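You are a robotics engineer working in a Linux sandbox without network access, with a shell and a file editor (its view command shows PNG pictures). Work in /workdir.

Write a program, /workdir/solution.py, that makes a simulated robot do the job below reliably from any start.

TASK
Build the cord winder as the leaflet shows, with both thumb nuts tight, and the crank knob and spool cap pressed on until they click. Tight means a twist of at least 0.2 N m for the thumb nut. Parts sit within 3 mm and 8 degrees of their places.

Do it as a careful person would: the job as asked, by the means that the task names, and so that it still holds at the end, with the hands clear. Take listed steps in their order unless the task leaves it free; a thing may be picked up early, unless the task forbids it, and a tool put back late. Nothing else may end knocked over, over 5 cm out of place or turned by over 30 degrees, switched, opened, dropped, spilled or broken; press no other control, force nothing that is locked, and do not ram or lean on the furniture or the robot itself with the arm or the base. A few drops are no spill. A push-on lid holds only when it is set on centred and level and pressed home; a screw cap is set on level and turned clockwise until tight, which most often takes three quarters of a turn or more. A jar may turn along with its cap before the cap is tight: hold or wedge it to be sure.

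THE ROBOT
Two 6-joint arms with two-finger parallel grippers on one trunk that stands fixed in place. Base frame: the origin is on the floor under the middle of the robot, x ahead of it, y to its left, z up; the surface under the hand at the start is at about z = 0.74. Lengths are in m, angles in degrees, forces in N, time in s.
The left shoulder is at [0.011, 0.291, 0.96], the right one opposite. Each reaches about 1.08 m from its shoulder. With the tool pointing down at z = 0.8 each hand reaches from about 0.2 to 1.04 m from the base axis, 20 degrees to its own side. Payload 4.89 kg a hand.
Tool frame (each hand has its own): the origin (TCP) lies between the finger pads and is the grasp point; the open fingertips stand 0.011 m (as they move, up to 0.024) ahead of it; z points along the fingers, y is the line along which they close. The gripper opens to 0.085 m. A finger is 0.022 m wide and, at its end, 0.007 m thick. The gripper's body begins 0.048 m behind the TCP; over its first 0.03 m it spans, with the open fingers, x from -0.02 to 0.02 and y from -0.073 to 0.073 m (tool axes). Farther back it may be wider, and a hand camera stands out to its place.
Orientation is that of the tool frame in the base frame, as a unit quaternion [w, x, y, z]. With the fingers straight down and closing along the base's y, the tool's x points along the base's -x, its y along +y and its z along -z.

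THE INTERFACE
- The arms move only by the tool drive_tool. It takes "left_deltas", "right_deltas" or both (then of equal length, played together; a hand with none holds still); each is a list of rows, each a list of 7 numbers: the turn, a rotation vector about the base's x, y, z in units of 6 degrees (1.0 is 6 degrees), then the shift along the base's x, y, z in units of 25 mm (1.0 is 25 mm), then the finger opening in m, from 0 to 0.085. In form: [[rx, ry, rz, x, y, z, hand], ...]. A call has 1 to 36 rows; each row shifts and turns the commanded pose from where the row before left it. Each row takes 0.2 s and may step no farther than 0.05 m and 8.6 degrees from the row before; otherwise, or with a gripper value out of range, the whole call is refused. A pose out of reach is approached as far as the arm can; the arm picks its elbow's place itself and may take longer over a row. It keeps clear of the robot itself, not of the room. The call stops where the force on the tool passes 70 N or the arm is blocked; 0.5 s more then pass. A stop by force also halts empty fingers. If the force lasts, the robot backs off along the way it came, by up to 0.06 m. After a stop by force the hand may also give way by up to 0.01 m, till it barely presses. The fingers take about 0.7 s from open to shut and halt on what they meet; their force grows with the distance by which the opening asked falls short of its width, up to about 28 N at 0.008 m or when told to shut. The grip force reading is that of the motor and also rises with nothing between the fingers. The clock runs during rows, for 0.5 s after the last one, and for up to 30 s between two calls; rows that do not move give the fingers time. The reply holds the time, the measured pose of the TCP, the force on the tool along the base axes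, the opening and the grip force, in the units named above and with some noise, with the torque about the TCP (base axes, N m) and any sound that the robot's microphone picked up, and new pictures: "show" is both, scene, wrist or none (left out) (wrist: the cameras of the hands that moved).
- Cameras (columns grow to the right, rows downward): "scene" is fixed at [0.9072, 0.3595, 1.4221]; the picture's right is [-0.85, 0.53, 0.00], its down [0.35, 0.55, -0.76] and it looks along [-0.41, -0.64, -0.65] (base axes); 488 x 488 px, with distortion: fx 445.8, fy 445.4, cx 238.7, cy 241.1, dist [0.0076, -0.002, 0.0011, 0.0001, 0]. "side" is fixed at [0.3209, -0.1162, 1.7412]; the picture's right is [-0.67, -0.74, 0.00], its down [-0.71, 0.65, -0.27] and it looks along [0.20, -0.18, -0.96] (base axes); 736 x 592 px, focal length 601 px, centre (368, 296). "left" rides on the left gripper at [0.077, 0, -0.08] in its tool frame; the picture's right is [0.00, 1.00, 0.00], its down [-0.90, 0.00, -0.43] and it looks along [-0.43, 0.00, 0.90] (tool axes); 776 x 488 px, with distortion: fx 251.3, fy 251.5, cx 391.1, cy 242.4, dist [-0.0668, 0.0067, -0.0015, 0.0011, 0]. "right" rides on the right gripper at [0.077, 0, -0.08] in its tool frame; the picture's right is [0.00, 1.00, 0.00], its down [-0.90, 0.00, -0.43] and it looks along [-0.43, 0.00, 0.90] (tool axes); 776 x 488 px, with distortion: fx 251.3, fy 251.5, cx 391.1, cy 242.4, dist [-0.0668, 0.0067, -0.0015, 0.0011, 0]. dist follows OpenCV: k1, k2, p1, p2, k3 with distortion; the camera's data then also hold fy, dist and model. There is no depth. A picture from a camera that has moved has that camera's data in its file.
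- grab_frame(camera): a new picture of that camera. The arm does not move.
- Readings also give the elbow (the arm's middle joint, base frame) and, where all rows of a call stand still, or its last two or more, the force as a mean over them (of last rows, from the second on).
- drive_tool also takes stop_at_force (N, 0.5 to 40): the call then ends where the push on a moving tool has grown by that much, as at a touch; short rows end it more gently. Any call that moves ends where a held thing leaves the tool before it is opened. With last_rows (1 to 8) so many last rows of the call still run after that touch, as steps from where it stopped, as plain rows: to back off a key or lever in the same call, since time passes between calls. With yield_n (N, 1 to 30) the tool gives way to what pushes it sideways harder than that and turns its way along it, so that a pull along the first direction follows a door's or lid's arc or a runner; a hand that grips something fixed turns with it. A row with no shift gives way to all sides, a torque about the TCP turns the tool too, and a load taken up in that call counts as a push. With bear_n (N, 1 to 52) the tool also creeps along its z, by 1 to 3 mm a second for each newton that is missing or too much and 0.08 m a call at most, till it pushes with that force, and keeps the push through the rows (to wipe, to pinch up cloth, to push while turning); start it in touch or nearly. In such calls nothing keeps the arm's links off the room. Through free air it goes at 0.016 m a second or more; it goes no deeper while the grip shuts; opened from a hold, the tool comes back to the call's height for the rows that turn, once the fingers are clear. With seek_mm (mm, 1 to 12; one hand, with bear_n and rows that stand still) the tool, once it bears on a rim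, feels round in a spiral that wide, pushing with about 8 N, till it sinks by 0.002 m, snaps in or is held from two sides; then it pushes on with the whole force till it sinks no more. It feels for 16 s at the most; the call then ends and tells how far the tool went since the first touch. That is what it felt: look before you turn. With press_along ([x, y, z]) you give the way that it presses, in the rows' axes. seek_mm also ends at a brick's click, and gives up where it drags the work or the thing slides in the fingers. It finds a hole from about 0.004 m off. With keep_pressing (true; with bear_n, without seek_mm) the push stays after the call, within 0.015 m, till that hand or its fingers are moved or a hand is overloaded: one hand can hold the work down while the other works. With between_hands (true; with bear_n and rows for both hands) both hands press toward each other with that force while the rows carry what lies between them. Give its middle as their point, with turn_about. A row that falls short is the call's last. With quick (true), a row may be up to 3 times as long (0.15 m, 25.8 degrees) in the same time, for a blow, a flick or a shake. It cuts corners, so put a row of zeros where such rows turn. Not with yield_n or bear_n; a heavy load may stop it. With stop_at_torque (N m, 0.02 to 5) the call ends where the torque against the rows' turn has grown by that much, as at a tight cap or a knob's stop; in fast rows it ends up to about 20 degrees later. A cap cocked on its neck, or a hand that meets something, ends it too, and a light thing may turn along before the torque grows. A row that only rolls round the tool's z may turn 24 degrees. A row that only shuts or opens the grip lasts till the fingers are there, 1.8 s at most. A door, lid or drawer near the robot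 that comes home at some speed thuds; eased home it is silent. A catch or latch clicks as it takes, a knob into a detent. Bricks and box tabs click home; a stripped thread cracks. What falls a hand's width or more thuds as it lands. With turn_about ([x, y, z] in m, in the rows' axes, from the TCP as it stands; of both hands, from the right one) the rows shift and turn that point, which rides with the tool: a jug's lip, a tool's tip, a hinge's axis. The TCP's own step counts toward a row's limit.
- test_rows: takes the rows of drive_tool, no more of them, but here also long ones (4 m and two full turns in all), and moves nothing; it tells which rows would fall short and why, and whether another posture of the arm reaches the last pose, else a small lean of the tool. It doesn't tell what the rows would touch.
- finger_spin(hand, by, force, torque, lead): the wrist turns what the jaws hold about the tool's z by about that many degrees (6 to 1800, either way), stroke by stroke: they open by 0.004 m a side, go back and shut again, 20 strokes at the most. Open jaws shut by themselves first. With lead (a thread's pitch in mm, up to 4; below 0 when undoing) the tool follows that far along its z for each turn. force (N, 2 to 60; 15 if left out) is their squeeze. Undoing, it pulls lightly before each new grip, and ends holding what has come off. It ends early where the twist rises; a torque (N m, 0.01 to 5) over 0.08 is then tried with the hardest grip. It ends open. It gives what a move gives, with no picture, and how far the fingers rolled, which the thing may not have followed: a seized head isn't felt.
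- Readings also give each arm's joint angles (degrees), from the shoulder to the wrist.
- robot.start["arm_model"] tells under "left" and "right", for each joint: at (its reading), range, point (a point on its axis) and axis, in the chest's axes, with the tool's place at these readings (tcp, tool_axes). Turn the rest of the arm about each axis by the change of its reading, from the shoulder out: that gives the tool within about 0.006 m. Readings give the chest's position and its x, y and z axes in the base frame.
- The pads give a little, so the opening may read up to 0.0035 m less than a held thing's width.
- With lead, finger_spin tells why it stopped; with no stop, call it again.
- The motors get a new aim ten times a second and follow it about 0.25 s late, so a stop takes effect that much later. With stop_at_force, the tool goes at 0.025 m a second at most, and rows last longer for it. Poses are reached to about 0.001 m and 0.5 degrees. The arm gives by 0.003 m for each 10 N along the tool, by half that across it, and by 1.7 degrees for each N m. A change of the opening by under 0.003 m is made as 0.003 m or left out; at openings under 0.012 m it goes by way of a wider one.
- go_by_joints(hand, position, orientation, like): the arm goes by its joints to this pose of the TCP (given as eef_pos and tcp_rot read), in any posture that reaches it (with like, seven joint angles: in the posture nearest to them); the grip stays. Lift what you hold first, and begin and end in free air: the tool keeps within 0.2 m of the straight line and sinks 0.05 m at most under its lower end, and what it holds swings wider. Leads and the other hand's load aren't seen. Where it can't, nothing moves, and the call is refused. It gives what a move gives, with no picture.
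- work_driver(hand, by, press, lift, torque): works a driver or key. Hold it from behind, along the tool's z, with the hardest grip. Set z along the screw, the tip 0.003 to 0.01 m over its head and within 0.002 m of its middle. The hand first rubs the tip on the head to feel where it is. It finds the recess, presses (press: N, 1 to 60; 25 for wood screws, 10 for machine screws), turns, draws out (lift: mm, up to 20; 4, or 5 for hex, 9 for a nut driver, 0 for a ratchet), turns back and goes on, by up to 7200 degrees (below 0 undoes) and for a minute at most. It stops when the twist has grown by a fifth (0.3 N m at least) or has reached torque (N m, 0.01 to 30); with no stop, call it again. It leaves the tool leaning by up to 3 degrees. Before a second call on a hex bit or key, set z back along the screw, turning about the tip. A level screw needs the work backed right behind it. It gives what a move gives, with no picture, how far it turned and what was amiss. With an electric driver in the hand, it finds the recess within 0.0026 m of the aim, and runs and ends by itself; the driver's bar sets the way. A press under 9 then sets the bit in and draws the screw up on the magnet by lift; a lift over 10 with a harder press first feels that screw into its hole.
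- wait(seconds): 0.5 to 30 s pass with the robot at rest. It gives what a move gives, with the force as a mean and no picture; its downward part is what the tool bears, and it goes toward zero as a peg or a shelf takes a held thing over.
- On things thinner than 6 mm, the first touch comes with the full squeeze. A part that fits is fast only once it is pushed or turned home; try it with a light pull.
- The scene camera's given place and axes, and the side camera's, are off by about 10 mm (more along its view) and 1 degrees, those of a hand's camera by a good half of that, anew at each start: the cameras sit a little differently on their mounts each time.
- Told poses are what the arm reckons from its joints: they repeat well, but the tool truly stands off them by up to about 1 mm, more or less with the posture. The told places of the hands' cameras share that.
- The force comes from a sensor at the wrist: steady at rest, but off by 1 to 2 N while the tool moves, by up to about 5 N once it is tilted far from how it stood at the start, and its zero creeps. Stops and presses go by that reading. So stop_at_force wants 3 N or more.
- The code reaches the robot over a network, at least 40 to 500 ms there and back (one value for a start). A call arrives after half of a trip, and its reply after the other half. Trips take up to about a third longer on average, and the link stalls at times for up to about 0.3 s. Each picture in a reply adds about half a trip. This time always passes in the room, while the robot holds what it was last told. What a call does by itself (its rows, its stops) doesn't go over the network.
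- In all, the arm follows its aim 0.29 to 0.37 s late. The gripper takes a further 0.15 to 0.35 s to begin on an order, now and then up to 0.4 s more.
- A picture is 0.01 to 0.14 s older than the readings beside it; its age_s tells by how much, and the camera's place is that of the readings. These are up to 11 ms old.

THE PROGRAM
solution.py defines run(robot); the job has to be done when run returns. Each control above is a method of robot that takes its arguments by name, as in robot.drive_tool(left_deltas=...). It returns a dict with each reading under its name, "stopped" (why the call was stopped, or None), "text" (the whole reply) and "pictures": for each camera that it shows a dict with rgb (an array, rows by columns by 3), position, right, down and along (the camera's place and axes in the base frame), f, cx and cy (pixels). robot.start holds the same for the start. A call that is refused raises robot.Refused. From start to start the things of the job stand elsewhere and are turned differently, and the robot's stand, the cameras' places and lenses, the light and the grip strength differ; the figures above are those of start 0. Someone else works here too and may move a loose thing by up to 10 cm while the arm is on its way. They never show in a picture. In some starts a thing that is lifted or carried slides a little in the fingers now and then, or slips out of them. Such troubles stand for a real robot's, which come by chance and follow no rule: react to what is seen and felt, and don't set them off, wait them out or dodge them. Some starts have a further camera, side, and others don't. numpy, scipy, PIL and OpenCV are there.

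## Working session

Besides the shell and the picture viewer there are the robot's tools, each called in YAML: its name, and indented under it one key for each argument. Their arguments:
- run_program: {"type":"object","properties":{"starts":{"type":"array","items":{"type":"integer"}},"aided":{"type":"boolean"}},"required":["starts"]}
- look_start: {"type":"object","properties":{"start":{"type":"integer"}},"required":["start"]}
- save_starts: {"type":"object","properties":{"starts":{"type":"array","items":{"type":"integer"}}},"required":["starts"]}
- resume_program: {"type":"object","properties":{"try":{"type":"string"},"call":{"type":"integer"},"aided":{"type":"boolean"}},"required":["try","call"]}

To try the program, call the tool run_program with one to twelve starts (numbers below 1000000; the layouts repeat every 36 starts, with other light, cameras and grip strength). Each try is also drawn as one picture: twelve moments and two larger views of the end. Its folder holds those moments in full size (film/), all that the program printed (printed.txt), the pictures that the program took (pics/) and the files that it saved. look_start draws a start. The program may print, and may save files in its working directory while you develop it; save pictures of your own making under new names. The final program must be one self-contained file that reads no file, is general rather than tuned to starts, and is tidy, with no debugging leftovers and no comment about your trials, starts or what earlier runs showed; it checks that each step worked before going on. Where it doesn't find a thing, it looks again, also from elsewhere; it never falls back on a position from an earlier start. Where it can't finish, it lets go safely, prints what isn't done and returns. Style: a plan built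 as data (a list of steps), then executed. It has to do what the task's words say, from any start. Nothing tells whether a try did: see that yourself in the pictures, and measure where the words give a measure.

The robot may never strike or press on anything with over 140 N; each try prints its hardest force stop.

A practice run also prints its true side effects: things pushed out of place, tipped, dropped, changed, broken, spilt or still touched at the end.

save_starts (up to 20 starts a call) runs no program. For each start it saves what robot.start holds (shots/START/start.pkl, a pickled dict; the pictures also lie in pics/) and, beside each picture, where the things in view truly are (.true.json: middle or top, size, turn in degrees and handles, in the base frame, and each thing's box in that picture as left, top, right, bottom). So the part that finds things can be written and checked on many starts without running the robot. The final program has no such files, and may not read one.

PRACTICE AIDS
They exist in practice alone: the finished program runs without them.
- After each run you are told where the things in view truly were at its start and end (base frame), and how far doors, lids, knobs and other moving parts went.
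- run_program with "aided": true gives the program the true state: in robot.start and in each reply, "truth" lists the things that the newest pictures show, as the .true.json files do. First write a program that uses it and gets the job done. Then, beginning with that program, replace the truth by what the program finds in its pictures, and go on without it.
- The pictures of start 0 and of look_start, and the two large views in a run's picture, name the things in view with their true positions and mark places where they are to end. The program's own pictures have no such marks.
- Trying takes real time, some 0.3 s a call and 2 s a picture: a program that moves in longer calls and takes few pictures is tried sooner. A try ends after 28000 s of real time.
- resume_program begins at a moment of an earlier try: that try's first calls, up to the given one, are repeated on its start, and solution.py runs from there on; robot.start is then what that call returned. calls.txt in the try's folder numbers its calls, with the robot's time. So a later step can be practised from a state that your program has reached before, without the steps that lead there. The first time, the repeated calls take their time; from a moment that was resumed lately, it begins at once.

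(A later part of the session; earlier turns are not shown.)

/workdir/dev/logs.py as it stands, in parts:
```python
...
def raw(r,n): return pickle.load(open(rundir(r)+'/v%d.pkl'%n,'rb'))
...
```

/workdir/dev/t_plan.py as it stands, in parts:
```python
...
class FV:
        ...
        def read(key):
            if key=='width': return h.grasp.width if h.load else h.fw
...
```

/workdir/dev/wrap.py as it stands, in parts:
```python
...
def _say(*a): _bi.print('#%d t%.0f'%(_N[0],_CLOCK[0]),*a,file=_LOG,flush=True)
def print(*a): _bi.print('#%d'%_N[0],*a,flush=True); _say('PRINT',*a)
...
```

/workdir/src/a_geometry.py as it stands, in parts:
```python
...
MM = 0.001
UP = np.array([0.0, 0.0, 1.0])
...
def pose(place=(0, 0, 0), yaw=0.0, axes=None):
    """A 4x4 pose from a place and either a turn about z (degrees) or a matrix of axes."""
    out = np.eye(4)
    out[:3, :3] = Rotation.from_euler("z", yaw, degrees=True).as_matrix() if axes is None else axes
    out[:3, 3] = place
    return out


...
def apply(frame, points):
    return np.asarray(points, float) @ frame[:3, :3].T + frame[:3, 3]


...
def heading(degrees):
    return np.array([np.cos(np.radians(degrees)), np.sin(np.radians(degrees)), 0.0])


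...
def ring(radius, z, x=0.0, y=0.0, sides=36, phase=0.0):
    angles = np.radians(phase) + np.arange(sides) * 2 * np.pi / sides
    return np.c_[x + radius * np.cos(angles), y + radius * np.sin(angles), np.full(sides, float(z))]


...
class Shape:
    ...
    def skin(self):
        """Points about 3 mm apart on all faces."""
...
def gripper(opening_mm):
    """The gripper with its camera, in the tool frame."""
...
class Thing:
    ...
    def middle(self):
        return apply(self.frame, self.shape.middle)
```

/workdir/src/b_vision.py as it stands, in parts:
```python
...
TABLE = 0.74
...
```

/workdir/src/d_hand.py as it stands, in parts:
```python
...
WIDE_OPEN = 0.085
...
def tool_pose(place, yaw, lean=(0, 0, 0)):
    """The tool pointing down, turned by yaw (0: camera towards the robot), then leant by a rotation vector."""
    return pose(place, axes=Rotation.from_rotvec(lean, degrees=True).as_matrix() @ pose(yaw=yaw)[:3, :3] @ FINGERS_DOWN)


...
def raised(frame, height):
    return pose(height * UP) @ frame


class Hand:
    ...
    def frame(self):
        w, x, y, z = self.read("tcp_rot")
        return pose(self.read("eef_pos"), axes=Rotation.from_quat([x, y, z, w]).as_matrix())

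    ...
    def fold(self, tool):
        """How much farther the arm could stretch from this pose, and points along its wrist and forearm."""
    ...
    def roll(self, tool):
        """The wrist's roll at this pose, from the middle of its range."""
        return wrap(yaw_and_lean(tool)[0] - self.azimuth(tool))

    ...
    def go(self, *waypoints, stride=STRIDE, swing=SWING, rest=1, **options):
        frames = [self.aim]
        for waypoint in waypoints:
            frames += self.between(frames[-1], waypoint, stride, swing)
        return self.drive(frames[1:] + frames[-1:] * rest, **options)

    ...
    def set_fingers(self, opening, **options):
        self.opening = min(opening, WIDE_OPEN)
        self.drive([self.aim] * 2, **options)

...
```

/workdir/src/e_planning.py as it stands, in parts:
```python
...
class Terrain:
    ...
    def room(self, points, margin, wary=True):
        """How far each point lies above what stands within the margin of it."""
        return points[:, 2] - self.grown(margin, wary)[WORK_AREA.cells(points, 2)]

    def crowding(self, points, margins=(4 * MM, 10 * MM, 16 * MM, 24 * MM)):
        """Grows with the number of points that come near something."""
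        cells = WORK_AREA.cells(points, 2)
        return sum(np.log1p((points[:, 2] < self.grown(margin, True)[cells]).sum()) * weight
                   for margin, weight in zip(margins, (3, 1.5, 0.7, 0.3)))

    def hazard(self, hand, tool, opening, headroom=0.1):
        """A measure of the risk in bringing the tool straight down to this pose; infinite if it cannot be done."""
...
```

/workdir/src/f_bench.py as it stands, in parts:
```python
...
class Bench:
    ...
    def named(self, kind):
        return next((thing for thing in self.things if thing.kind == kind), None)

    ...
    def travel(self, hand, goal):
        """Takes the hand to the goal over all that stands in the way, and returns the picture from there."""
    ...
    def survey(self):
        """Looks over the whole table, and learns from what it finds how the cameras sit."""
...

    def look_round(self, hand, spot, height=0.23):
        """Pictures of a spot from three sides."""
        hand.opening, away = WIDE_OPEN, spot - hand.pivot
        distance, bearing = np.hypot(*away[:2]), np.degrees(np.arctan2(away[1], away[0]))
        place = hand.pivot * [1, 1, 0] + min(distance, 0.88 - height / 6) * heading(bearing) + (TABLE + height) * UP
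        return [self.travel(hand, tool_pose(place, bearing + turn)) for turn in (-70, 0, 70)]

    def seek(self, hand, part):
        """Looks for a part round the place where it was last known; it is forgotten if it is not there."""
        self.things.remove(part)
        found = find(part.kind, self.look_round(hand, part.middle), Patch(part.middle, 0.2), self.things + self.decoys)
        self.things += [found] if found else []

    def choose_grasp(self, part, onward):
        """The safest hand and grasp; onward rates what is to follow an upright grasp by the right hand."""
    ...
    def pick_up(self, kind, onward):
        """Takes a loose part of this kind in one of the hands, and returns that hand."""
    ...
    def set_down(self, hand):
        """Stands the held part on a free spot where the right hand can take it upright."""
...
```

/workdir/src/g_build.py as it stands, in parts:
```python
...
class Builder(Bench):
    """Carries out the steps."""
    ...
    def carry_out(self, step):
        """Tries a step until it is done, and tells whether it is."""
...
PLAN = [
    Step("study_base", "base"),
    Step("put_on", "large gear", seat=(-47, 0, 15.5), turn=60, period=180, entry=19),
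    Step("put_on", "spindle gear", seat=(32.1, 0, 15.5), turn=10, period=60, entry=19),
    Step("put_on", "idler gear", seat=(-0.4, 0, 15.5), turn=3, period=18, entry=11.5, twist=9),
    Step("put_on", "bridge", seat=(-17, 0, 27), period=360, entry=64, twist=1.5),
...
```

```bash
cd /workdir && cat build.sh dev/wrap.py dev/logs.py dev/t_plan.py dev/x_stop.py dev/lg.sh dev/held.py dev/data.py
```

```text
#!/bin/sh
# ./build.sh            -> final solution.py ;  ./build.sh dev [state.pkl] [extra.py] -> with logging
cd /workdir; cat src/*.py > solution.py
if [ "$1" = dev ]; then cat dev/wrap.py >> solution.py
  [ -n "$2" ] && echo "_RESUME='/workdir/$2'" >> solution.py
  [ -n "$3" ] && cat $3 >> solution.py
fi
python -m py_compile solution.py; rm -rf __pycache__


# ======== dev logging (not part of the final program)
import pickle as _pickle, time as _time, traceback as _tb, builtins as _bi, os as _os
np.set_printoptions(precision=1,suppress=True,linewidth=200)
_LOG=open('dev.log','a'); _N=[0]; _VIEWS=[0]; _B=[None]; _T0=_time.process_time(); _CLOCK=[0]
def _say(*a): _bi.print('#%d t%.0f'%(_N[0],_CLOCK[0]),*a,file=_LOG,flush=True)
def print(*a): _bi.print('#%d'%_N[0],*a,flush=True); _say('PRINT',*a)
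def _rel(a,b):
    d=inverse(a)@b; return np.r_[d[:3,3]*1000,np.degrees(cv2.Rodrigues(d[:3,:3])[0].ravel())]
class _Robot:
    def __init__(s,r): s.r=r; s.start=r.start; s.Refused=r.Refused
    def __getstate__(s): return {}
    def __getattr__(s,k):
        if k.startswith('__'): raise AttributeError(k)
        def f(**kw):
            r=getattr(s.r,k)(**kw); _N[0]+=1; _CLOCK[0]=r.get('clock',_CLOCK[0])
            h='left' if 'left_deltas' in kw else 'right'
            opts={a:b for a,b in kw.items() if not a.endswith('deltas') and a!='show'}
            extra=[l for l in r['text'].split('\n') if not l.startswith(('left','right','clock','chest','stopped'))]
            if (opts and 'stop_at_torque' not in opts) or r['stopped'] or extra:
                _say('  ',k[:6],h,opts,np.array(r[h+'_eef_pos'])*1000,'F',np.array(r[h+'_force']),'w%.1f'%(r[h+'_width']*1000),(r['stopped'] or '').split('; the comm')[0].replace('the force on the tool changed by as much as was asked','force')[:220],'|'.join(extra)[:200])
            for hh,p in r.get('pictures',{}).items():
                q=dict(p); q['rgb']=cv2.imencode('.png',p['rgb'])[1]
                b=_B[0]
                _pickle.dump(dict(picture=q,hand=hh,width=r[hh+'_width'],truth=r.get('truth'),mount=getattr(b,hh).mount.step,things=[(t.kind,t.frame) for t in b.things]),open('v%d.pkl'%_N[0],'wb'))
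            return r
        return f
def _trace(cls,name,after=None,before=None):
    f=getattr(cls,name)
    def g(self,*a,**k):
        st=before(self,*a) if before else None
        out=f(self,*a,**k)
        if after: after(self,out,st,*a)
        return out
    setattr(cls,name,g)
_trace(Bench,'survey',lambda s,o,st:_say('survey',s.left.mount.step*1000,s.right.mount.step*1000,[(t.kind,*(t.frame[:2,3]*1000).round().astype(int).tolist()) for t in s.things]))
_trace(Bench,'recognise',lambda s,o,st,p,v:_say(' recognise',p.kind,o,_rel(st,p.frame)[[0,1,5]],'%.2f'%agreement(p,[v],s.things)),lambda s,p,v:p.frame)
_trace(Bench,'choose_grasp',lambda s,o,st,p,*a:_say(' grasp',p.kind,o[0].name,'lean',o[1].lean,'roll %.0f'%o[0].roll(p.frame@o[1].tool)))
_trace(Bench,'close_on',lambda s,o,st,h,p,g:_say(' held',p.kind,'w%.1f'%(h.read('width')*1000),_rel(inverse(g.tool),h.hold)))
_trace(Bench,'review_hold',lambda s,o,st,h,v:_say(' hold',_rel(st,h.hold),'%.2f'%agreement(h.load,[v],s.things)),lambda s,h,v:h.hold)
_trace(Bench,'seek',lambda s,o,st,h,p:_say(' seek',p.kind,p.middle*1000,'->',s.things[-1].kind,s.things[-1].middle*1000))
_trace(Bench,'set_down',lambda s,o,st,h:_say(' set down',st.kind,st.middle*1000),lambda s,h:h.load)
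_trace(Builder,'look_at_winder',lambda s,o,st,v:_say(' base',_rel(st,s.named('base').frame)[[0,1,5]],'%.2f'%agreement(s.named('base'),[v],s.things)),lambda s,v:s.named('base').frame)
_trace(Builder,'study_base',lambda s,o,st,p:_say(' mount',s.right.mount.step*1000))
_trace(Builder,'lower',lambda s,o,st,p:_say(' lowered',min((_rel(f,s.right.load.frame) for f in s.seats(p)),key=lambda d:abs(d[5]))))
_trace(Builder,'wiggle',lambda s,o,st,*a:_say(' wiggle',a,'sank %.1f'%((st-s.right.load.frame[2,3])*1000)),lambda s,*a:s.right.load.frame[2,3])
_trace(Builder,'free_arc',lambda s,o,st,p:_say(' arc',np.array(o)-yaw_of(s.named('base').frame)))
_trace(Builder,'confirm',lambda s,o,st,step,p:_say(' confirmed',p.kind,'%.2f'%agreement(p,[s.right.view()],s.things),'yaw %.1f'%yaw_of(inverse(s.named('base').frame)@p.frame)))
def _save(s,step):
    _say('STEP',step.action,step.kind,'cpu %.0f'%(_time.process_time()-_T0))
    _pickle.dump(dict(step=PLAN.index(step),things=[(t.kind,t.frame,t in s.built) for t in s.things],clutter=s.clutter,hands=[(h.mount.step,h.aim,h.opening) for h in (s.left,s.right)]),open('state%d.pkl'%_N[0],'wb'))
_trace(Builder,'carry_out',None,_save)
_RESUME=None
_init=Builder.__init__
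def _new(s,robot):
    _init(s,robot); _B[0]=s
    if _RESUME:
        d=_pickle.load(open(_RESUME,'rb')); _N[0]=int(_RESUME.split('state')[-1][:-4]); del PLAN[:d['step']]
        for k,f,b in d['things']:
            s.things.append(Thing(k,f)); s.built+=[s.things[-1]]*b
        s.clutter=d['clutter']
        for h,(m,a,o) in zip((s.left,s.right),d['hands']): h.mount.step=m; h.mount.doubt=1.5*MM; h.aim=a; h.opening=o
        s.survey=lambda:s.__dict__.pop('survey')
Builder.__init__=_new
_run=run
def run(robot):
    try: _run(_Robot(robot))
    except Exception: _say(_tb.format_exc()); raise
    _say('END cpu %.0f'%(_time.process_time()-_T0))
exec(open('/workdir/dev/data.py').read())
np.set_printoptions(precision=1,suppress=True,linewidth=200)
def rundir(r):
    return r if os.path.isdir(str(r)) else glob.glob('/workdir/runs/%03d_start%s'%(int(str(r).split('_')[0]),(str(r).split('_')+['*'])[1]))[0]
def calls(r): return sorted(int(os.path.basename(f)[1:-4]) for f in glob.glob(rundir(r)+'/v*.pkl'))
def raw(r,n): return pickle.load(open(rundir(r)+'/v%d.pkl'%n,'rb'))
def getview(r,n):
    d=raw(r,n); p=dict(d['picture']); p['rgb']=cv2.imdecode(p['rgb'],1)
    m=Mount(); m.step=d['mount']; m.doubt=1.5*MM
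    v=View(p,m,d['width']); v.rgb=p['rgb']; v.truth=d['truth']; v.things=[Thing(k,f) for k,f in d['things']]; v.hand=d['hand']
    return v
def rel(a,b):
    d=inverse(a)@b; return np.r_[d[:3,3]*1000,np.degrees(cv2.Rodrigues(d[:3,:3])[0].ravel())]
def crop(v,things,centre,half=70,S=4,blockers=(),label=''):
    c=v.project(np.array([centre]))[0].astype(int); H,W=v.image.shape[:2]
    x=int(np.clip(c[0]-half,0,W-2*half)); y=int(np.clip(c[1]-half,0,H-2*half))
    im=draw(v,things,blockers,S,(x,y,x+2*half,y+2*half)); cv2.putText(im,str(label),(4,16),0,.55,(0,255,255),1); return im
def sheet(ims,cols,path='/workdir/t.png'):
    ims=list(ims); ims+= [np.zeros_like(ims[0])]*(-len(ims)%cols)
    cv2.imwrite(path,np.vstack([np.hstack(ims[i:i+cols]) for i in range(0,len(ims),cols)]))
def history(r,names):
    last={}
    for n in calls(r):
        for i,t in enumerate(raw(r,n)['truth'] or []):
            if t['name'] in names:
                s=(t['centre'],t['yaw'],t['tilt'],t['foot_top_z'])
                if s not in last.setdefault(t['name'],[])[-2:]: print(n,t['name'],*s); last[t['name']].append(s)
# kinematic stand-in: runs the whole plan on a layout without vision, checking reach, roll and collisions
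exec(open('/workdir/dev/logs.py').read())
import io,contextlib
def layout(n):
    T=[]
    for f in glob.glob('/workdir/shots/%d/pics/*.true.json'%n): T+=json.load(open(f))['things']
    th=truth_things([{'truth':T}])
    f='/workdir/runs/005_start%d/stock.pkl'%n; cl=np.zeros(WORK_AREA.counts,bool)
    if os.path.exists(f):
        s,cl=pickle.load(open(f,'rb')); return [Thing(k,fr) for k,fr in s],cl
    f='/workdir/dev/stock/%d.pkl'%n
    if os.path.exists(f):
        s,cl=pickle.load(open(f,'rb')); return [Thing(k,fr) for k,fr in s],cl
    return th,cl
class FV:
    def __init__(s,t): s.tool=t
def fake(n):
    things,cl=layout(n); start=pickle.load(open('/workdir/shots/%d/start.pkl'%n,'rb'))
    class Rb: pass
    Rb.start=start; b=Builder(Rb); b.things,b.clutter=things,cl; b.notes=[]; b.rows=0
    b.survey=lambda:None
    G=globals(); G['fit']=G['turn_to_fit']=G['calibrate']=lambda *a,**k:None; G['agreement']=lambda *a,**k:1
    def patch(h):
        h.aim=tool_pose((0.36,0.52*h.side,1.05),0) if h.side>0 else tool_pose((.69,-.36,1.05),0)
        def read(key):
            if key=='width': return h.grasp.width if h.load else h.fw
        h.read=read; h.fw=0
        def drive(frames,**o):
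            other=[t for t in b.things if t is not h.load and not(h.load and h.load.kind=='crank knob' and t.kind=='crank' and h.load in b.built)]
            for f in frames[::-2]:
                b.rows+=1
                sl,arm=h.fold(f)
                if sl<0: b.notes.append('%s reach %.0f %s'%(b.now,sl*1000,h.name))
                if abs(h.roll(f))>168: b.notes.append('%s roll'%b.now)
                body=apply(f,gripper(round(max(h.opening,h.grasp.width if h.load else 0)/MM)).skin[::7])
                if h.load and not o and f[2,3]>h.aim[2,3]-1: pass
                for t in other:
                    if np.linalg.norm(t.middle-f[:3,3])>t.shape.radius+(.5 if t.kind=="leaflet" else .16): continue
                    if h.opening==0 and not h.load: continue
                    d=t.shape.distance(apply(inverse(t.frame),body)).min(); da=t.shape.distance(apply(inverse(t.frame),arm)).min()
                    if d<(1 if t.kind!='leaflet' else 8)*MM and t is not b.target: b.notes.append('%s hits %s %.0f'%(b.now,t.kind,d*1000))
                    if da<.058: b.notes.append('%s arm hits %s %.0f'%(b.now,t.kind,da*1000))
            h.aim=frames[-1]
            if h.load: h.load.frame=h.aim@h.hold
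        h.drive=drive; h.view=lambda:FV(h.aim)
        def feel(depth,force=4,stride=0):
            if h.load and b.mode=='seat': drive([raised(h.aim,-b.height_over_seat(b.step,h.load))]); h.clicked=True
            elif h.load: drive([raised(h.aim,TABLE-h.load.frame[2,3])])
            return True
        h.feel_down=feel
        def roll_by(*st,**o):
            for turn,op in st:
                h.opening=op; drive([nudged(h.aim,np.radians([0,0,0,0,0,t])) for t in np.linspace(0,turn,6)])
            return 'x'
        h.roll_by=roll_by; h.take=lambda r:r
    Hand.frame=property(lambda s:s.aim)
    patch(b.left); patch(b.right); b.target=None
    Rb.finger_spin=staticmethod(lambda **k:{'stopped':'torque asked'})
    def wrapm(name,pre=None,post=None):
        f=getattr(b,name)
        def g(*a):
            if pre: pre(*a)
            o=f(*a)
            if post: post(o,*a)
            return o
        setattr(b,name,g)
    def pre_close(h,p,g): h.fw=g.width; b.target=p; b.log.append('%s%s'%(p.kind[:1]+p.kind.split()[-1][:3],'' if h is b.right and not g.lean else '/%s%d'%(h.name[0].upper(),g.lean)))
    wrapm('close_on',pre_close); wrapm('lower',lambda s:setattr(b,'mode','seat'),lambda o,s:setattr(b,'mode',''))
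    wrapm('free_arc',None,lambda o,s:b.log.append('arc%d'%(o[0]-o[1])))
    wrapm('reach_round',lambda h,p,g:setattr(b,'target',p))
    b.mode=''; b.log=[]; b.find_crank_=b.find_crank; b.find_crank=lambda v:yaw_of(inverse(b.named('base').frame)@b.named('crank').frame)
    out=io.StringIO()
    with contextlib.redirect_stdout(out):
        for step in PLAN:
            b.now,b.step=step.kind,step
            if not b.carry_out(step): b.notes.append('FAILED '+step.kind); break
    from collections import Counter
    worst={}
    for x in b.notes:
        w=x.split(); key=' '.join(t for t in w if not t.lstrip('-').isdigit()); val=[int(t) for t in w if t.lstrip('-').isdigit()]
        worst[key]=min(worst.get(key,999),val[0] if val else 0)
    print(n,len(things),'rows',b.rows,[x for x in b.log if '/' in x or x.startswith('arc')],worst,dict(Counter(out.getvalue().splitlines())),flush=True)
    Hand.frame=FRAME
FRAME=Hand.frame
if __name__=='__main__':
    for n in map(int,sys.argv[1:]): fake(n)
_loose=Bench.loose
def _l(s,k):
    try: return _loose(s,k)
    except Setback as e:
        global ATTEMPTS; ATTEMPTS=1; s.survey=lambda:None; raise
Bench.loose=_l
#!/bin/sh
# lg.sh run_start from to
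awk -v a=$2 -v b=$3 '{n=substr($1,2)+0; if(n>=a&&n<=b) print}' runs/$(echo $1 | awk -F_ '{printf "%03d_start%s",$1,$2}')/dev.log | sed "s/drive_ right //; s/drive_ left/L/; s/'stop_at_force': /sf/; s/'bear_n': /bear/; s/stopped in row/row/; s/ (right hand)//; s/np.float64//g; s/  */ /g" | cut -c1-${4:-150}
# true pose of the held part against the tool at each picture
exec(open('/workdir/dev/logs.py').read())
import re
def held(r):
    rd=rundir(r); log=open(rd+'/dev.log').read().splitlines(); cur=None; out=[]
    for l in log:
        m=re.match(r'#(\d+) t(\d+)\s+(held|hold|lowered|set down|PRINT)\s*(.*)',l)
        if not m: continue
        n=int(m[1])
        if m[3] in('held','hold'):
            if m[3]=='held': cur=m[4].split(' w')[0]; ref=None
            if not os.path.exists(rd+'/v%d.pkl'%n): continue
            v=getview(r,n); ts=[t for t in v.truth if NAMES.get(t['name'],t['name'])==cur]
            if not ts: continue
            t=min(ts,key=lambda t:np.linalg.norm(np.array(t['centre'])-v.tool[:3,3])); loc=apply(inverse(v.tool),t['centre'])*1000
            if m[3]=='held': ref=loc; y0=t['yaw']-yaw_and_lean(v.tool)[0]; continue
            if ref is None: continue
            d=loc-ref
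            est=np.array([float(x) for x in m[4].split(']')[0][1:].split()])
            if np.abs(d).max()>1.6 or t['tilt']>2 or np.abs(est[:5]).max()>1: print(os.path.basename(rd),n,cur,'true d',d,'tilt',t['tilt'],'dyaw %.0f'%wrap(t['yaw']-yaw_and_lean(v.tool)[0]-y0),'toollean %.0f'%np.linalg.norm(yaw_and_lean(v.tool)[1]),'w%.1f'%(raw(r,n)['width']*1000),'| est',m[4])
for r in sys.argv[1:]: held(r)
exec(open('/workdir/dev/lib.py').read())
NAMES={'winder base':'base','gear bridge':'bridge','empty spool':'spool'}
def truth_things(replies):
    T={}
    for r in replies:
        for t in r.get('truth',[]): T[(t['name'],tuple(t['centre']))]=t
    out=[]
    for t in T.values():
        k=NAMES.get(t['name'],t['name'])
        if k in SHAPES:
            p=np.array(t['centre']); p[2]=TABLE
            if k=='crank': p-=heading(t['yaw'])*0.0165
            out.append(Thing(k,pose(p,t['yaw'])))
    return out
def load(path):
    log=pickle.load(open(path,'rb')); M={'left':Mount(),'right':Mount()}; views=[]
    for tag,r in log:
        for h,p in r['pictures'].items():
            if h in M: v=View(p,M[h],r[h+'_width']); v.tag=tag; v.hand=h; v.rgb=p['rgb']; views.append(v)
    return views,M,truth_things([r for _,r in log])
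def draw(view,things,blockers=(),S=2,box=None):
    im=cv2.resize((255*(view.image[:,:,::-1]/255)**.75).astype(np.uint8),None,fx=S,fy=S,interpolation=cv2.INTER_CUBIC)
    for t in things:
        e=Edges(view,t,blockers)
        for q in (e.pixels+.5)*S-.5: cv2.circle(im,(int(q[0]*8),int(q[1]*8)),5,(255,0,255),-1,cv2.LINE_AA,3)
    if box: im=im[box[1]*S:box[3]*S,box[0]*S:box[2]*S]
    return np.ascontiguousarray(im[::-1,::-1])
```

```bash
cd /workdir && ls runs runs/015_start21 | head -80; ls runs/015_start21/film; sed -n 1,400p runs/015_start21/dev.log | cut -c1-170 | sed "s/drive_ right //; s/np.float64//g; s/  */ /g" | awk 'NR<=130'
```

```text
runs:
003_start0
004_start0
005_start1
005_start14
005_start2
005_start21
005_start24
005_start25
005_start26
005_start28
005_start32
005_start33
005_start6
005_start9
006_start0
007_start0
008_start0
009_start0
010_start0
011_start0
012_start0
013_start0
014_start0
015_start1
015_start14
015_start16
015_start21
015_start22
015_start25
015_start26
015_start28
015_start3
015_start32
015_start6
015_start9

runs/015_start21:
calls.txt
dev.log
film
film.png
pics
printed.txt
solution.py
state129.pkl
state16.pkl
state19.pkl
state205.pkl
state220.pkl
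state247.pkl
state261.pkl
state275.pkl
state287.pkl
state32.pkl
state58.pkl
state71.pkl
state86.pkl
v10.pkl
v107.pkl
v11.pkl
v12.pkl
v124.pkl
v129.pkl
v13.pkl
v133.pkl
v134.pkl
v135.pkl
v136.pkl
v137.pkl
v14.pkl
v144.pkl
v145.pkl
v146.pkl
v147.pkl
v148.pkl
v149.pkl
v15.pkl
v156.pkl
v16.pkl
00_0s.png
01_25s.png
02_81s.png
03_107s.png
04_133s.png
05_195s.png
06_247s.png
07_347s.png
08_441s.png
09_547s.png
10_762s.png
11_826s.png
#16 t36 survey [-2.2 -5. 6.1 4.5 -7.3 -1.1] [ 5.8 3.5 0.2 -3.5 3.6 -13.5] [('leaflet', 1044, -201), ('base', 789, -218), ('bridge', 617, -136), ('large gear', 
#16 t36 STEP study_base base cpu 23
#19 t69 mount [ 6.3 2.3 0.7 -6.1 -2.4 -2.6]
#19 t69 STEP put_on large gear cpu 24
#20 t71 grasp large gear right lean 0 roll 59
#21 t74 recognise large gear True [-0.8 -0.4 27.3] 0.52
#21 t74 grasp large gear right lean 0 roll 76
#23 t81 {'stop_at_force': 6} [730.6 7.6 774.8] F [0.3 0.1 0.2] w41.6 
#24 t83 held large gear w17.2 [-0.5 0. 0.2 -0.2 0.2 -0.3]
#25 t87 base [-0.2 -1. -0. ] 0.68
#25 t87 hold [-0.1 -0.1 0. -0. 0. -0.3] 0.55
#26 t88 base [ 0.1 0.1 -0. ] 0.64
#26 t88 hold [ 0. -0. 0. -0. -0. -0.1] 0.54
#28 t93 {'stop_at_force': 4} [ 789.4 -172.3 790.3] F [ 0.1 -0.2 0.7] w17.2 stopped in row 15 (right hand): force 
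#29 t95 {'bear_n': 4} [ 789.5 -172.3 790.3] F [-0.8 -0.5 4.4] w17.2 
#29 t95 lowered [ 0.4 0.2 -0.5 0.1 -0. 0.2]
#32 t99 base [-0.1 -0.1 0. ] 0.75
#32 t99 confirmed large gear 0.65 yaw 60.7
#32 t99 STEP put_on spindle gear cpu 26
#33 t101 grasp spindle gear left lean -20 roll -30
#36 t113 recognise spindle gear True [ 1.4 2.4 29.9] 0.50
#36 t113 grasp spindle gear left lean -20 roll -30
#38 t119 drive_ left {'stop_at_force': 6} [968. 62. 778.1] F [-0.7 0.2 0.5] w40.4 
#39 t121 held spindle gear w16.0 [ -2.2 0.5 0.9 -0.5 0.1 -10.7]
#40 t124 hold [ 2. 0.4 -1. 3.2 4.1 3. ] 0.47
#42 t128 drive_ left {'stop_at_force': 4} [761.8 2.2 778.3] F [-0.7 0.8 0.8] w16.0 stopped in row 8 (left hand): force 
#44 t131 set down spindle gear [770.3 -0.3 777.7]
#44 t131 grasp spindle gear right lean 0 roll 47
#47 t143 recognise spindle gear True [ 0.1 -0.1 7.8] 0.54
#47 t143 grasp spindle gear right lean 0 roll 55
#49 t150 {'stop_at_force': 6} [771. -0.4 775.3] F [0.6 0.4 0.5] w40.4 
#50 t152 held spindle gear w16.0 [-0.6 0.3 -0.2 0. -0.2 0.9]
#51 t155 base [0.5 1.1 0.1] 0.71
#51 t155 hold [ 0.3 0.1 0. 0. 0. -0.8] 0.60
#52 t157 base [ 0. -0. -0.] 0.70
#52 t157 hold [-0.1 -0.1 -0. -0. -0. 0.1] 0.56
#54 t162 {'stop_at_force': 4} [ 789.5 -251.6 790.8] F [0.8 0. 2.2] w16.0 stopped in row 15 (right hand): force 
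#55 t163 {'bear_n': 4} [ 789.5 -251.6 790.8] F [-0.3 -0.5 5.7] w16.0 
#55 t163 lowered [-0. -0.3 -0.4 -0.1 0.1 0. ]
#58 t168 base [-0. 0.5 -0.1] 0.70
#58 t168 confirmed spindle gear 0.41 yaw 128.6
#58 t168 STEP put_on idler gear cpu 29
#59 t169 grasp idler gear right lean 0 roll 22
#60 t172 recognise idler gear True [-0.4 -0.4 -0.6] 0.57
#60 t172 grasp idler gear right lean 0 roll 21
#62 t179 {'stop_at_force': 6} [ 881.6 -180.3 763. ] F [0.2 0.1 0.4] w67.6 
#63 t181 held idler gear w43.2 [ 0.6 0.8 -0.1 -0.2 -0.1 -0.6]
#64 t185 base [-0.3 -0.7 0. ] 0.65
#64 t185 hold [ 0.1 0. -0. -0. -0. -0.1] 0.71
#65 t186 base [ 0.4 -0. -0. ] 0.54
#65 t186 hold [-0.1 0. 0. 0. 0. 0.2] 0.71
#67 t190 {'stop_at_force': 4} [ 789.5 -219.8 778.8] F [0. 0.3 1.2] w43.2 stopped in row 11 (right hand): force 
#68 t192 {'bear_n': 4} [ 789.5 -219.8 778.8] F [-1.3 0.1 4.5] w43.2 
#68 t192 lowered [ 0.2 -0.2 -0.2 -0.1 -0. 0.1]
#71 t196 base [-0.7 0.2 -0. ] 0.74
#71 t196 confirmed idler gear 0.65 yaw 147.7
#71 t196 STEP put_on bridge cpu 30
#72 t198 grasp bridge right lean 0 roll 133
#73 t202 recognise bridge True [-0.1 -0.5 -1.1] 0.93
#73 t202 grasp bridge right lean 0 roll 131
#75 t208 {'stop_at_force': 6} [ 616.8 -136.7 764.1] F [0.9 0.1 0.5] w56.0 
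#76 t210 held bridge w32.0 [ 0.5 -0.5 0.3 -0.2 -0.1 -0.6]
#77 t213 base [ 0. -0.2 0.2] 0.88
#77 t213 hold [-0.1 -0.1 -0. -0. -0. 0. ] 0.72
#78 t215 base [-0. 0.1 -0.1] 0.83
#78 t215 hold [ 0.1 0. 0. 0. 0. -0. ] 0.75
#80 t222 {'stop_at_force': 4} [ 789.7 -201.6 812.8] F [-0.4 -0.2 -1. ] w32.0 stopped in row 26 (right hand): force 
#81 t226 {'bear_n': 4} [ 789.1 -201.9 799.1] F [ 0.4 0.4 -0.7] w32.0 
#81 t226 wiggle (0.0005, 0.5) sank 13.7
#82 t228 {'stop_at_force': 4} [ 789.6 -202.1 791.3] F [-0.2 0.3 1.4] w32.0 stopped in row 7 (right hand): force 
#83 t230 {'bear_n': 4} [ 789.5 -201.9 791.3] F [ 0.7 -2.1 2.8] w32.0 
#83 t230 lowered [ 0.5 0. -0.1 0. -0. -0.4]
#86 t235 base [ 0.2 0.2 -0. ] 0.81
#86 t235 confirmed bridge 0.73 yaw -0.4
#86 t235 STEP screw_on thumb nut cpu 31
#87 t236 arc [264.1 -55.9]
#87 t236 grasp thumb nut right lean 0 roll 61
#88 t239 recognise thumb nut True [-0.5 -0.4 -2. ] 0.60
#88 t239 grasp thumb nut right lean 0 roll 59
#90 t245 {'stop_at_force': 6} [ 884.9 -287.8 766.3] F [-0.1 0. 0.4] w49.6 
#91 t247 held thumb nut w25.6 [-0.5 -0.1 -0.3 -0.1 -0. 1.7]
#92 t252 base [-1.6 -1.1 0.6] 0.36
#92 t252 hold [ 0.2 0.2 -0. 0. -0. -0. ] 0.77
#93 t254 base [-0.2 -0.6 -0.5] 0.45
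#93 t254 hold [ 0.1 0.2 -0. 0. -0. -0. ] 0.82
#95 t257 {'stop_at_force': 4} [ 789.1 -105.2 815.3] F [ 0. -0.5 0.7] w25.6 stopped in row 5 (right hand): force 
#96 t261 {'bear_n': 4} [ 788.8 -105.7 815.3] F [-0.5 -0.1 4.6] w25.6 
#96 t261 wiggle (0.0005, 0.0) sank 0.0
#97 t262 {'stop_at_force': 4} [ 788.7 -105.6 815.2] F [-0.3 0.1 1.4] w25.6 stopped in row 3 (right hand): force 
#98 t266 {'bear_n': 4} [ 788.7 -105.9 815.1] F [0.2 0.2 3.1] w25.6 
#98 t266 wiggle ((0.0011), (0.0)) sank 0.1
#99 t267 {'stop_at_force': 4} [ 788.6 -105.9 815.1] F [-0.1 0.2 1.3] w25.6 stopped in row 3 (right hand): force 
#100 t272 {'bear_n': 4} [ 789.4 -107.7 813.6] F [ 1.2 -4. 2.6] w25.6 
#100 t272 wiggle ((0.0017), 0) sank 1.5
#101 t273 {'stop_at_force': 4} [ 789.4 -107.6 813.5] F [ 0.8 -2.5 1. ] w25.6 stopped in row 3 (right hand): force 
#102 t277 {'bear_n': 4} [ 789. -108.3 808.6] F [-3.3 -7. 4.4] w25.2 
#102 t277 wiggle ((0.0023), 0) sank 4.9
#103 t278 {'stop_at_force': 4} [ 789. -108.4 808.6] F [-0.5 -0.4 0.3] w25.2 stopped in row 3 (right hand): force 
#104 t280 {'bear_n': 4} [ 789. -108.4 808.6] F [-0.9 -0.5 3.7] w25.2 
#104 t280 lowered [-2.6 0.8 4.9 0.2 0.1 0.1]
#105 t283 {'bear_n': 4} [ 789.4 -108.2 808.2] F [3. 3.4 2. ] w25.2 
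#107 t290 base [ 1.7 -0.3 0.1] 0.44
#122 t350 {'stop_at_torque': 0.09} [ 789. -108.1 802.9] F [-0.3 0.4 0.9] w25.2 stopped in row 8 (right hand): the torque grew by the amount asked 
#124 t355 base [ 0.3 -0.5 0.1] 0.43
#127 t372 finger right {'hand': 'right', 'by': 80.0, 'force': 40, 'torque': 0.33, 'lead': 1.0} [ 787.3 -107.2 802.9] F [0.6 0. 0.1] w38.0 the twist at the wrist rose
#129 t375 base [-2.1 1.2 0.2] 0.66
#129 t375 confirmed thumb nut 0.33 yaw 79.9
#129 t375 STEP screw_on thumb nut cpu 32
#130 t376 arc [229.7 129.7]
#130 t376 grasp thumb nut left lean 0 roll -39
#133 t388 recognise thumb nut True [ 1.5 1.4 -1.3] 0.65
#133 t388 grasp thumb nut left lean 0 roll -31
#135 t395 drive_ left {'stop_at_force': 6} [824.1 142.4 766.2] F [-0.3 -0.2 0.8] w49.6 
#136 t397 held thumb nut w26.0 [ 0.5 1.2 1.1 -0.1 0.1 -0.7]
#137 t400 hold [ 0.1 -0. 0. -0. -0. -0. ] 0.57
#139 t403 drive_ left {'stop_at_force': 4} [740.1 58.7 766.6] F [0. 0.1 1.5] w26.0 stopped in row 7 (left hand): force 
#141 t406 set down thumb nut [740.2 60.1 747.5]
#141 t406 grasp thumb nut right lean 0 roll 32
#144 t417 recognise thumb nut True [-0.7 -0.2 1.9] 0.67
#144 t417 grasp thumb nut right lean 0 roll 24
#146 t424 {'stop_at_force': 6} [739.9 59.5 765.9] F [-0.2 0.6 0.3] w49.2 
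#147 t426 held thumb nut w25.6 [-0.2 0.2 0.1 -0.3 -0.1 -0.1]
#148 t430 base [ 0.9 0.6 -0.1] 0.55
#148 t430 hold [ 1.2 0.7 0. 2.6 -4.5 0. ] 0.86
#149 t432 base [ 0.3 0.1 -0. ] 0.53
#149 t432 hold [-0.1 0.1 0. -0. 0. -0. ] 0.89
#152 t436 {'stop_at_force': 4} [ 788.1 -294.8 809.6] F [0.7 0.2 0.5] w25.6 stopped in row 8 (right hand): force 
#153 t438 {'bear_n': 4} [ 788.2 -294.7 809.5] F [-0.1 -0.7 4.6] w25.6 
#153 t438 lowered [-0.7 -0.6 6.2 0. -0. 0. ]
#154 t441 {'bear_n': 4} [ 790.1 -295.2 808.1] F [ 2.6 -0.8 4.6] w25.6 
```

View /workdir/start0/pics/000_scene.png

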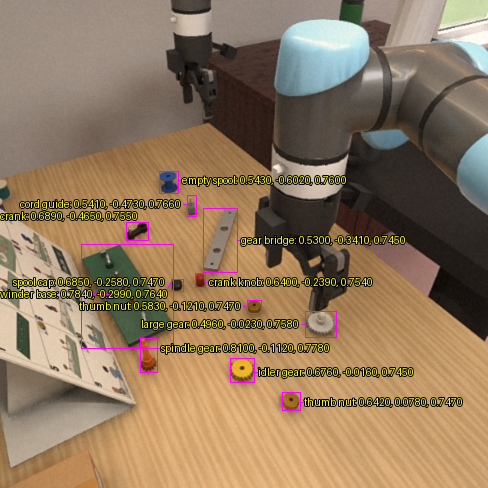

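```bash
cd /workdir && python - <<'E'
import re
p='src/f_bench.py'; s=open(p).read()
a=s.index('    def look_round('); b=s.index('    def seek(')
s=s[:a]+'''    def viewpoint(self, hand, spot, roll, height, back):
        """A safe pose from which to look at a spot: the tool stands back from it, and this high at the least."""
        terrain, azimuth, options = self.terrain(), hand.azimuth(tool_pose(spot, 0)), []
        for inward in np.arange(0, 0.4, 0.02):
            place = np.r_[spot[:2], TABLE + height] - back * heading(azimuth + roll) - inward * heading(azimuth)
            tool = tool_pose(place, azimuth + roll)
            lift = max(0, 25 * MM - terrain.room(apply(tool, gripper(85).skin[::3]), 20 * MM).min(),
                       80 * MM - terrain.room(hand.fold(tool)[1], 60 * MM).min())
            options.append((inward + lift + (hand.fold(raised(tool, lift + 0.03))[0] < 5 * MM), raised(tool, lift)))
        return min(options, key=lambda option: option[0])[1]

    def look_round(self, hand, spot, height=0.23, back=0.0):
        """Pictures of a spot from three sides."""
        hand.opening = WIDE_OPEN
        rolls = np.array([110, 0, -110]) * (1 if hand.roll(hand.aim) > 0 else -1)
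        return [self.travel(hand, self.viewpoint(hand, spot, roll, height, back)) for roll in rolls]

'''+s[b:]
open(p,'w').write(s)
E
cat > dev/x_drop.py <<'E'
# data collection: drop each part in a random way, then picture it
_NAMES={'winder base':'base','gear bridge':'bridge','empty spool':'spool'}
def _run(robot):
    b=Builder(robot); b.survey(); b.carry_out(PLAN[0]); h=b.right
    rng=np.random.default_rng(int(robot.start['right_eef_pos'][0]*1e6)+int(b.things[1].frame[0,3]*1e5))
    todo=[t for t in b.things if t.kind not in('base','leaflet')]; rng.shuffle(todo); recs=[]
    for part in todo:
        try:
            b.loose=lambda k:part
            hh,g=b.choose_grasp(part,lambda g:0)
            if hh is not h or g.lean: continue
            b.pick_up(part.kind,lambda g:0)
            ter=b.terrain(); base=b.named('base')
            for _ in range(300):
                near=rng.random()<0.25
                place=apply(base.frame,(rng.uniform(-.13,.13),rng.uniform(-.06,.06),0)) if near else np.array([rng.uniform(.45,.85),rng.uniform(-.6,.05),TABLE])
                tool=tool_pose(place+UP*(rng.uniform(.075,.11)+near*.02),h.azimuth(tool_pose(place,0))+rng.uniform(-120,120))
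                lean=rng.uniform(-35,50) if part.kind!='bridge' else rng.uniform(-8,8)
                tool=tool@pose(axes=Rotation.from_euler('yx',[lean,rng.uniform(-35,35)],degrees=True).as_matrix())
                if ter.hazard(h,tool,.085,.05)<3 and ter.room(apply(tool@h.hold,part.shape.skin),.01).min()>.02 and (near or ter.crowding(place+ring(.04,.002))==0): break
            else: b.set_down(h); continue
            b.travel(h,tool); h.load=None; h.set_fingers(.085); h.go(rest=8)
            b.things.remove(part); n0=_N[0]
            h.go(raised(h.aim,.04))
            far=b.look_round(h,place); n1=_N[0]
            ts=[t for t in h.reply['truth'] if _NAMES.get(t['name'],t['name'])==part.kind and all(np.linalg.norm(np.array(t['centre'])[:2]-o.middle[:2])>.008 for o in b.things if o.kind==part.kind)]
            if not ts: _say('gone',part.kind); continue
            t=min(ts,key=lambda t:np.linalg.norm(t['centre']-place)); spot=np.array(t['centre'])+rng.normal(0,.003,3)
            part.frame=pose((*spot[:2],max(TABLE,t['foot_top_z'][0])),t['yaw']); b.things.append(part); b.built.append(part)
            b.look_round(h,spot,.06,.04)
            _say('DROP',part.kind,t['centre'],t['yaw'],t['tilt'],t['foot_top_z'],'rolled %.0f'%(1000*np.linalg.norm((spot-place)[:2])))
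            recs.append(dict(kind=part.kind,n0=n0,n1=n1,n2=_N[0],place=place,spot=spot,truth=t,index=len(b.things)-1)); _pickle.dump((recs,b.clutter),open('drops.pkl','wb'))
        except Setback as e:
            _say('SETBACK',e)
            if h.load: b.set_down(h)
            h.go(raised(h.aim,.06))
E
./build.sh dev "" dev/x_drop.py; python - <<'E'
exec(open('/workdir/dev/logs.py').read())
d=raw('15_21',21); print(d['truth'][0])
E
```

```text
{'name': 'winder base', 'centre': [0.79, -0.22, 0.764], 'size': [0.27, 0.09, 0.049], 'yaw': -90.0, 'tilt': 0, 'foot_top_z': [0.74, 0.789]}
```

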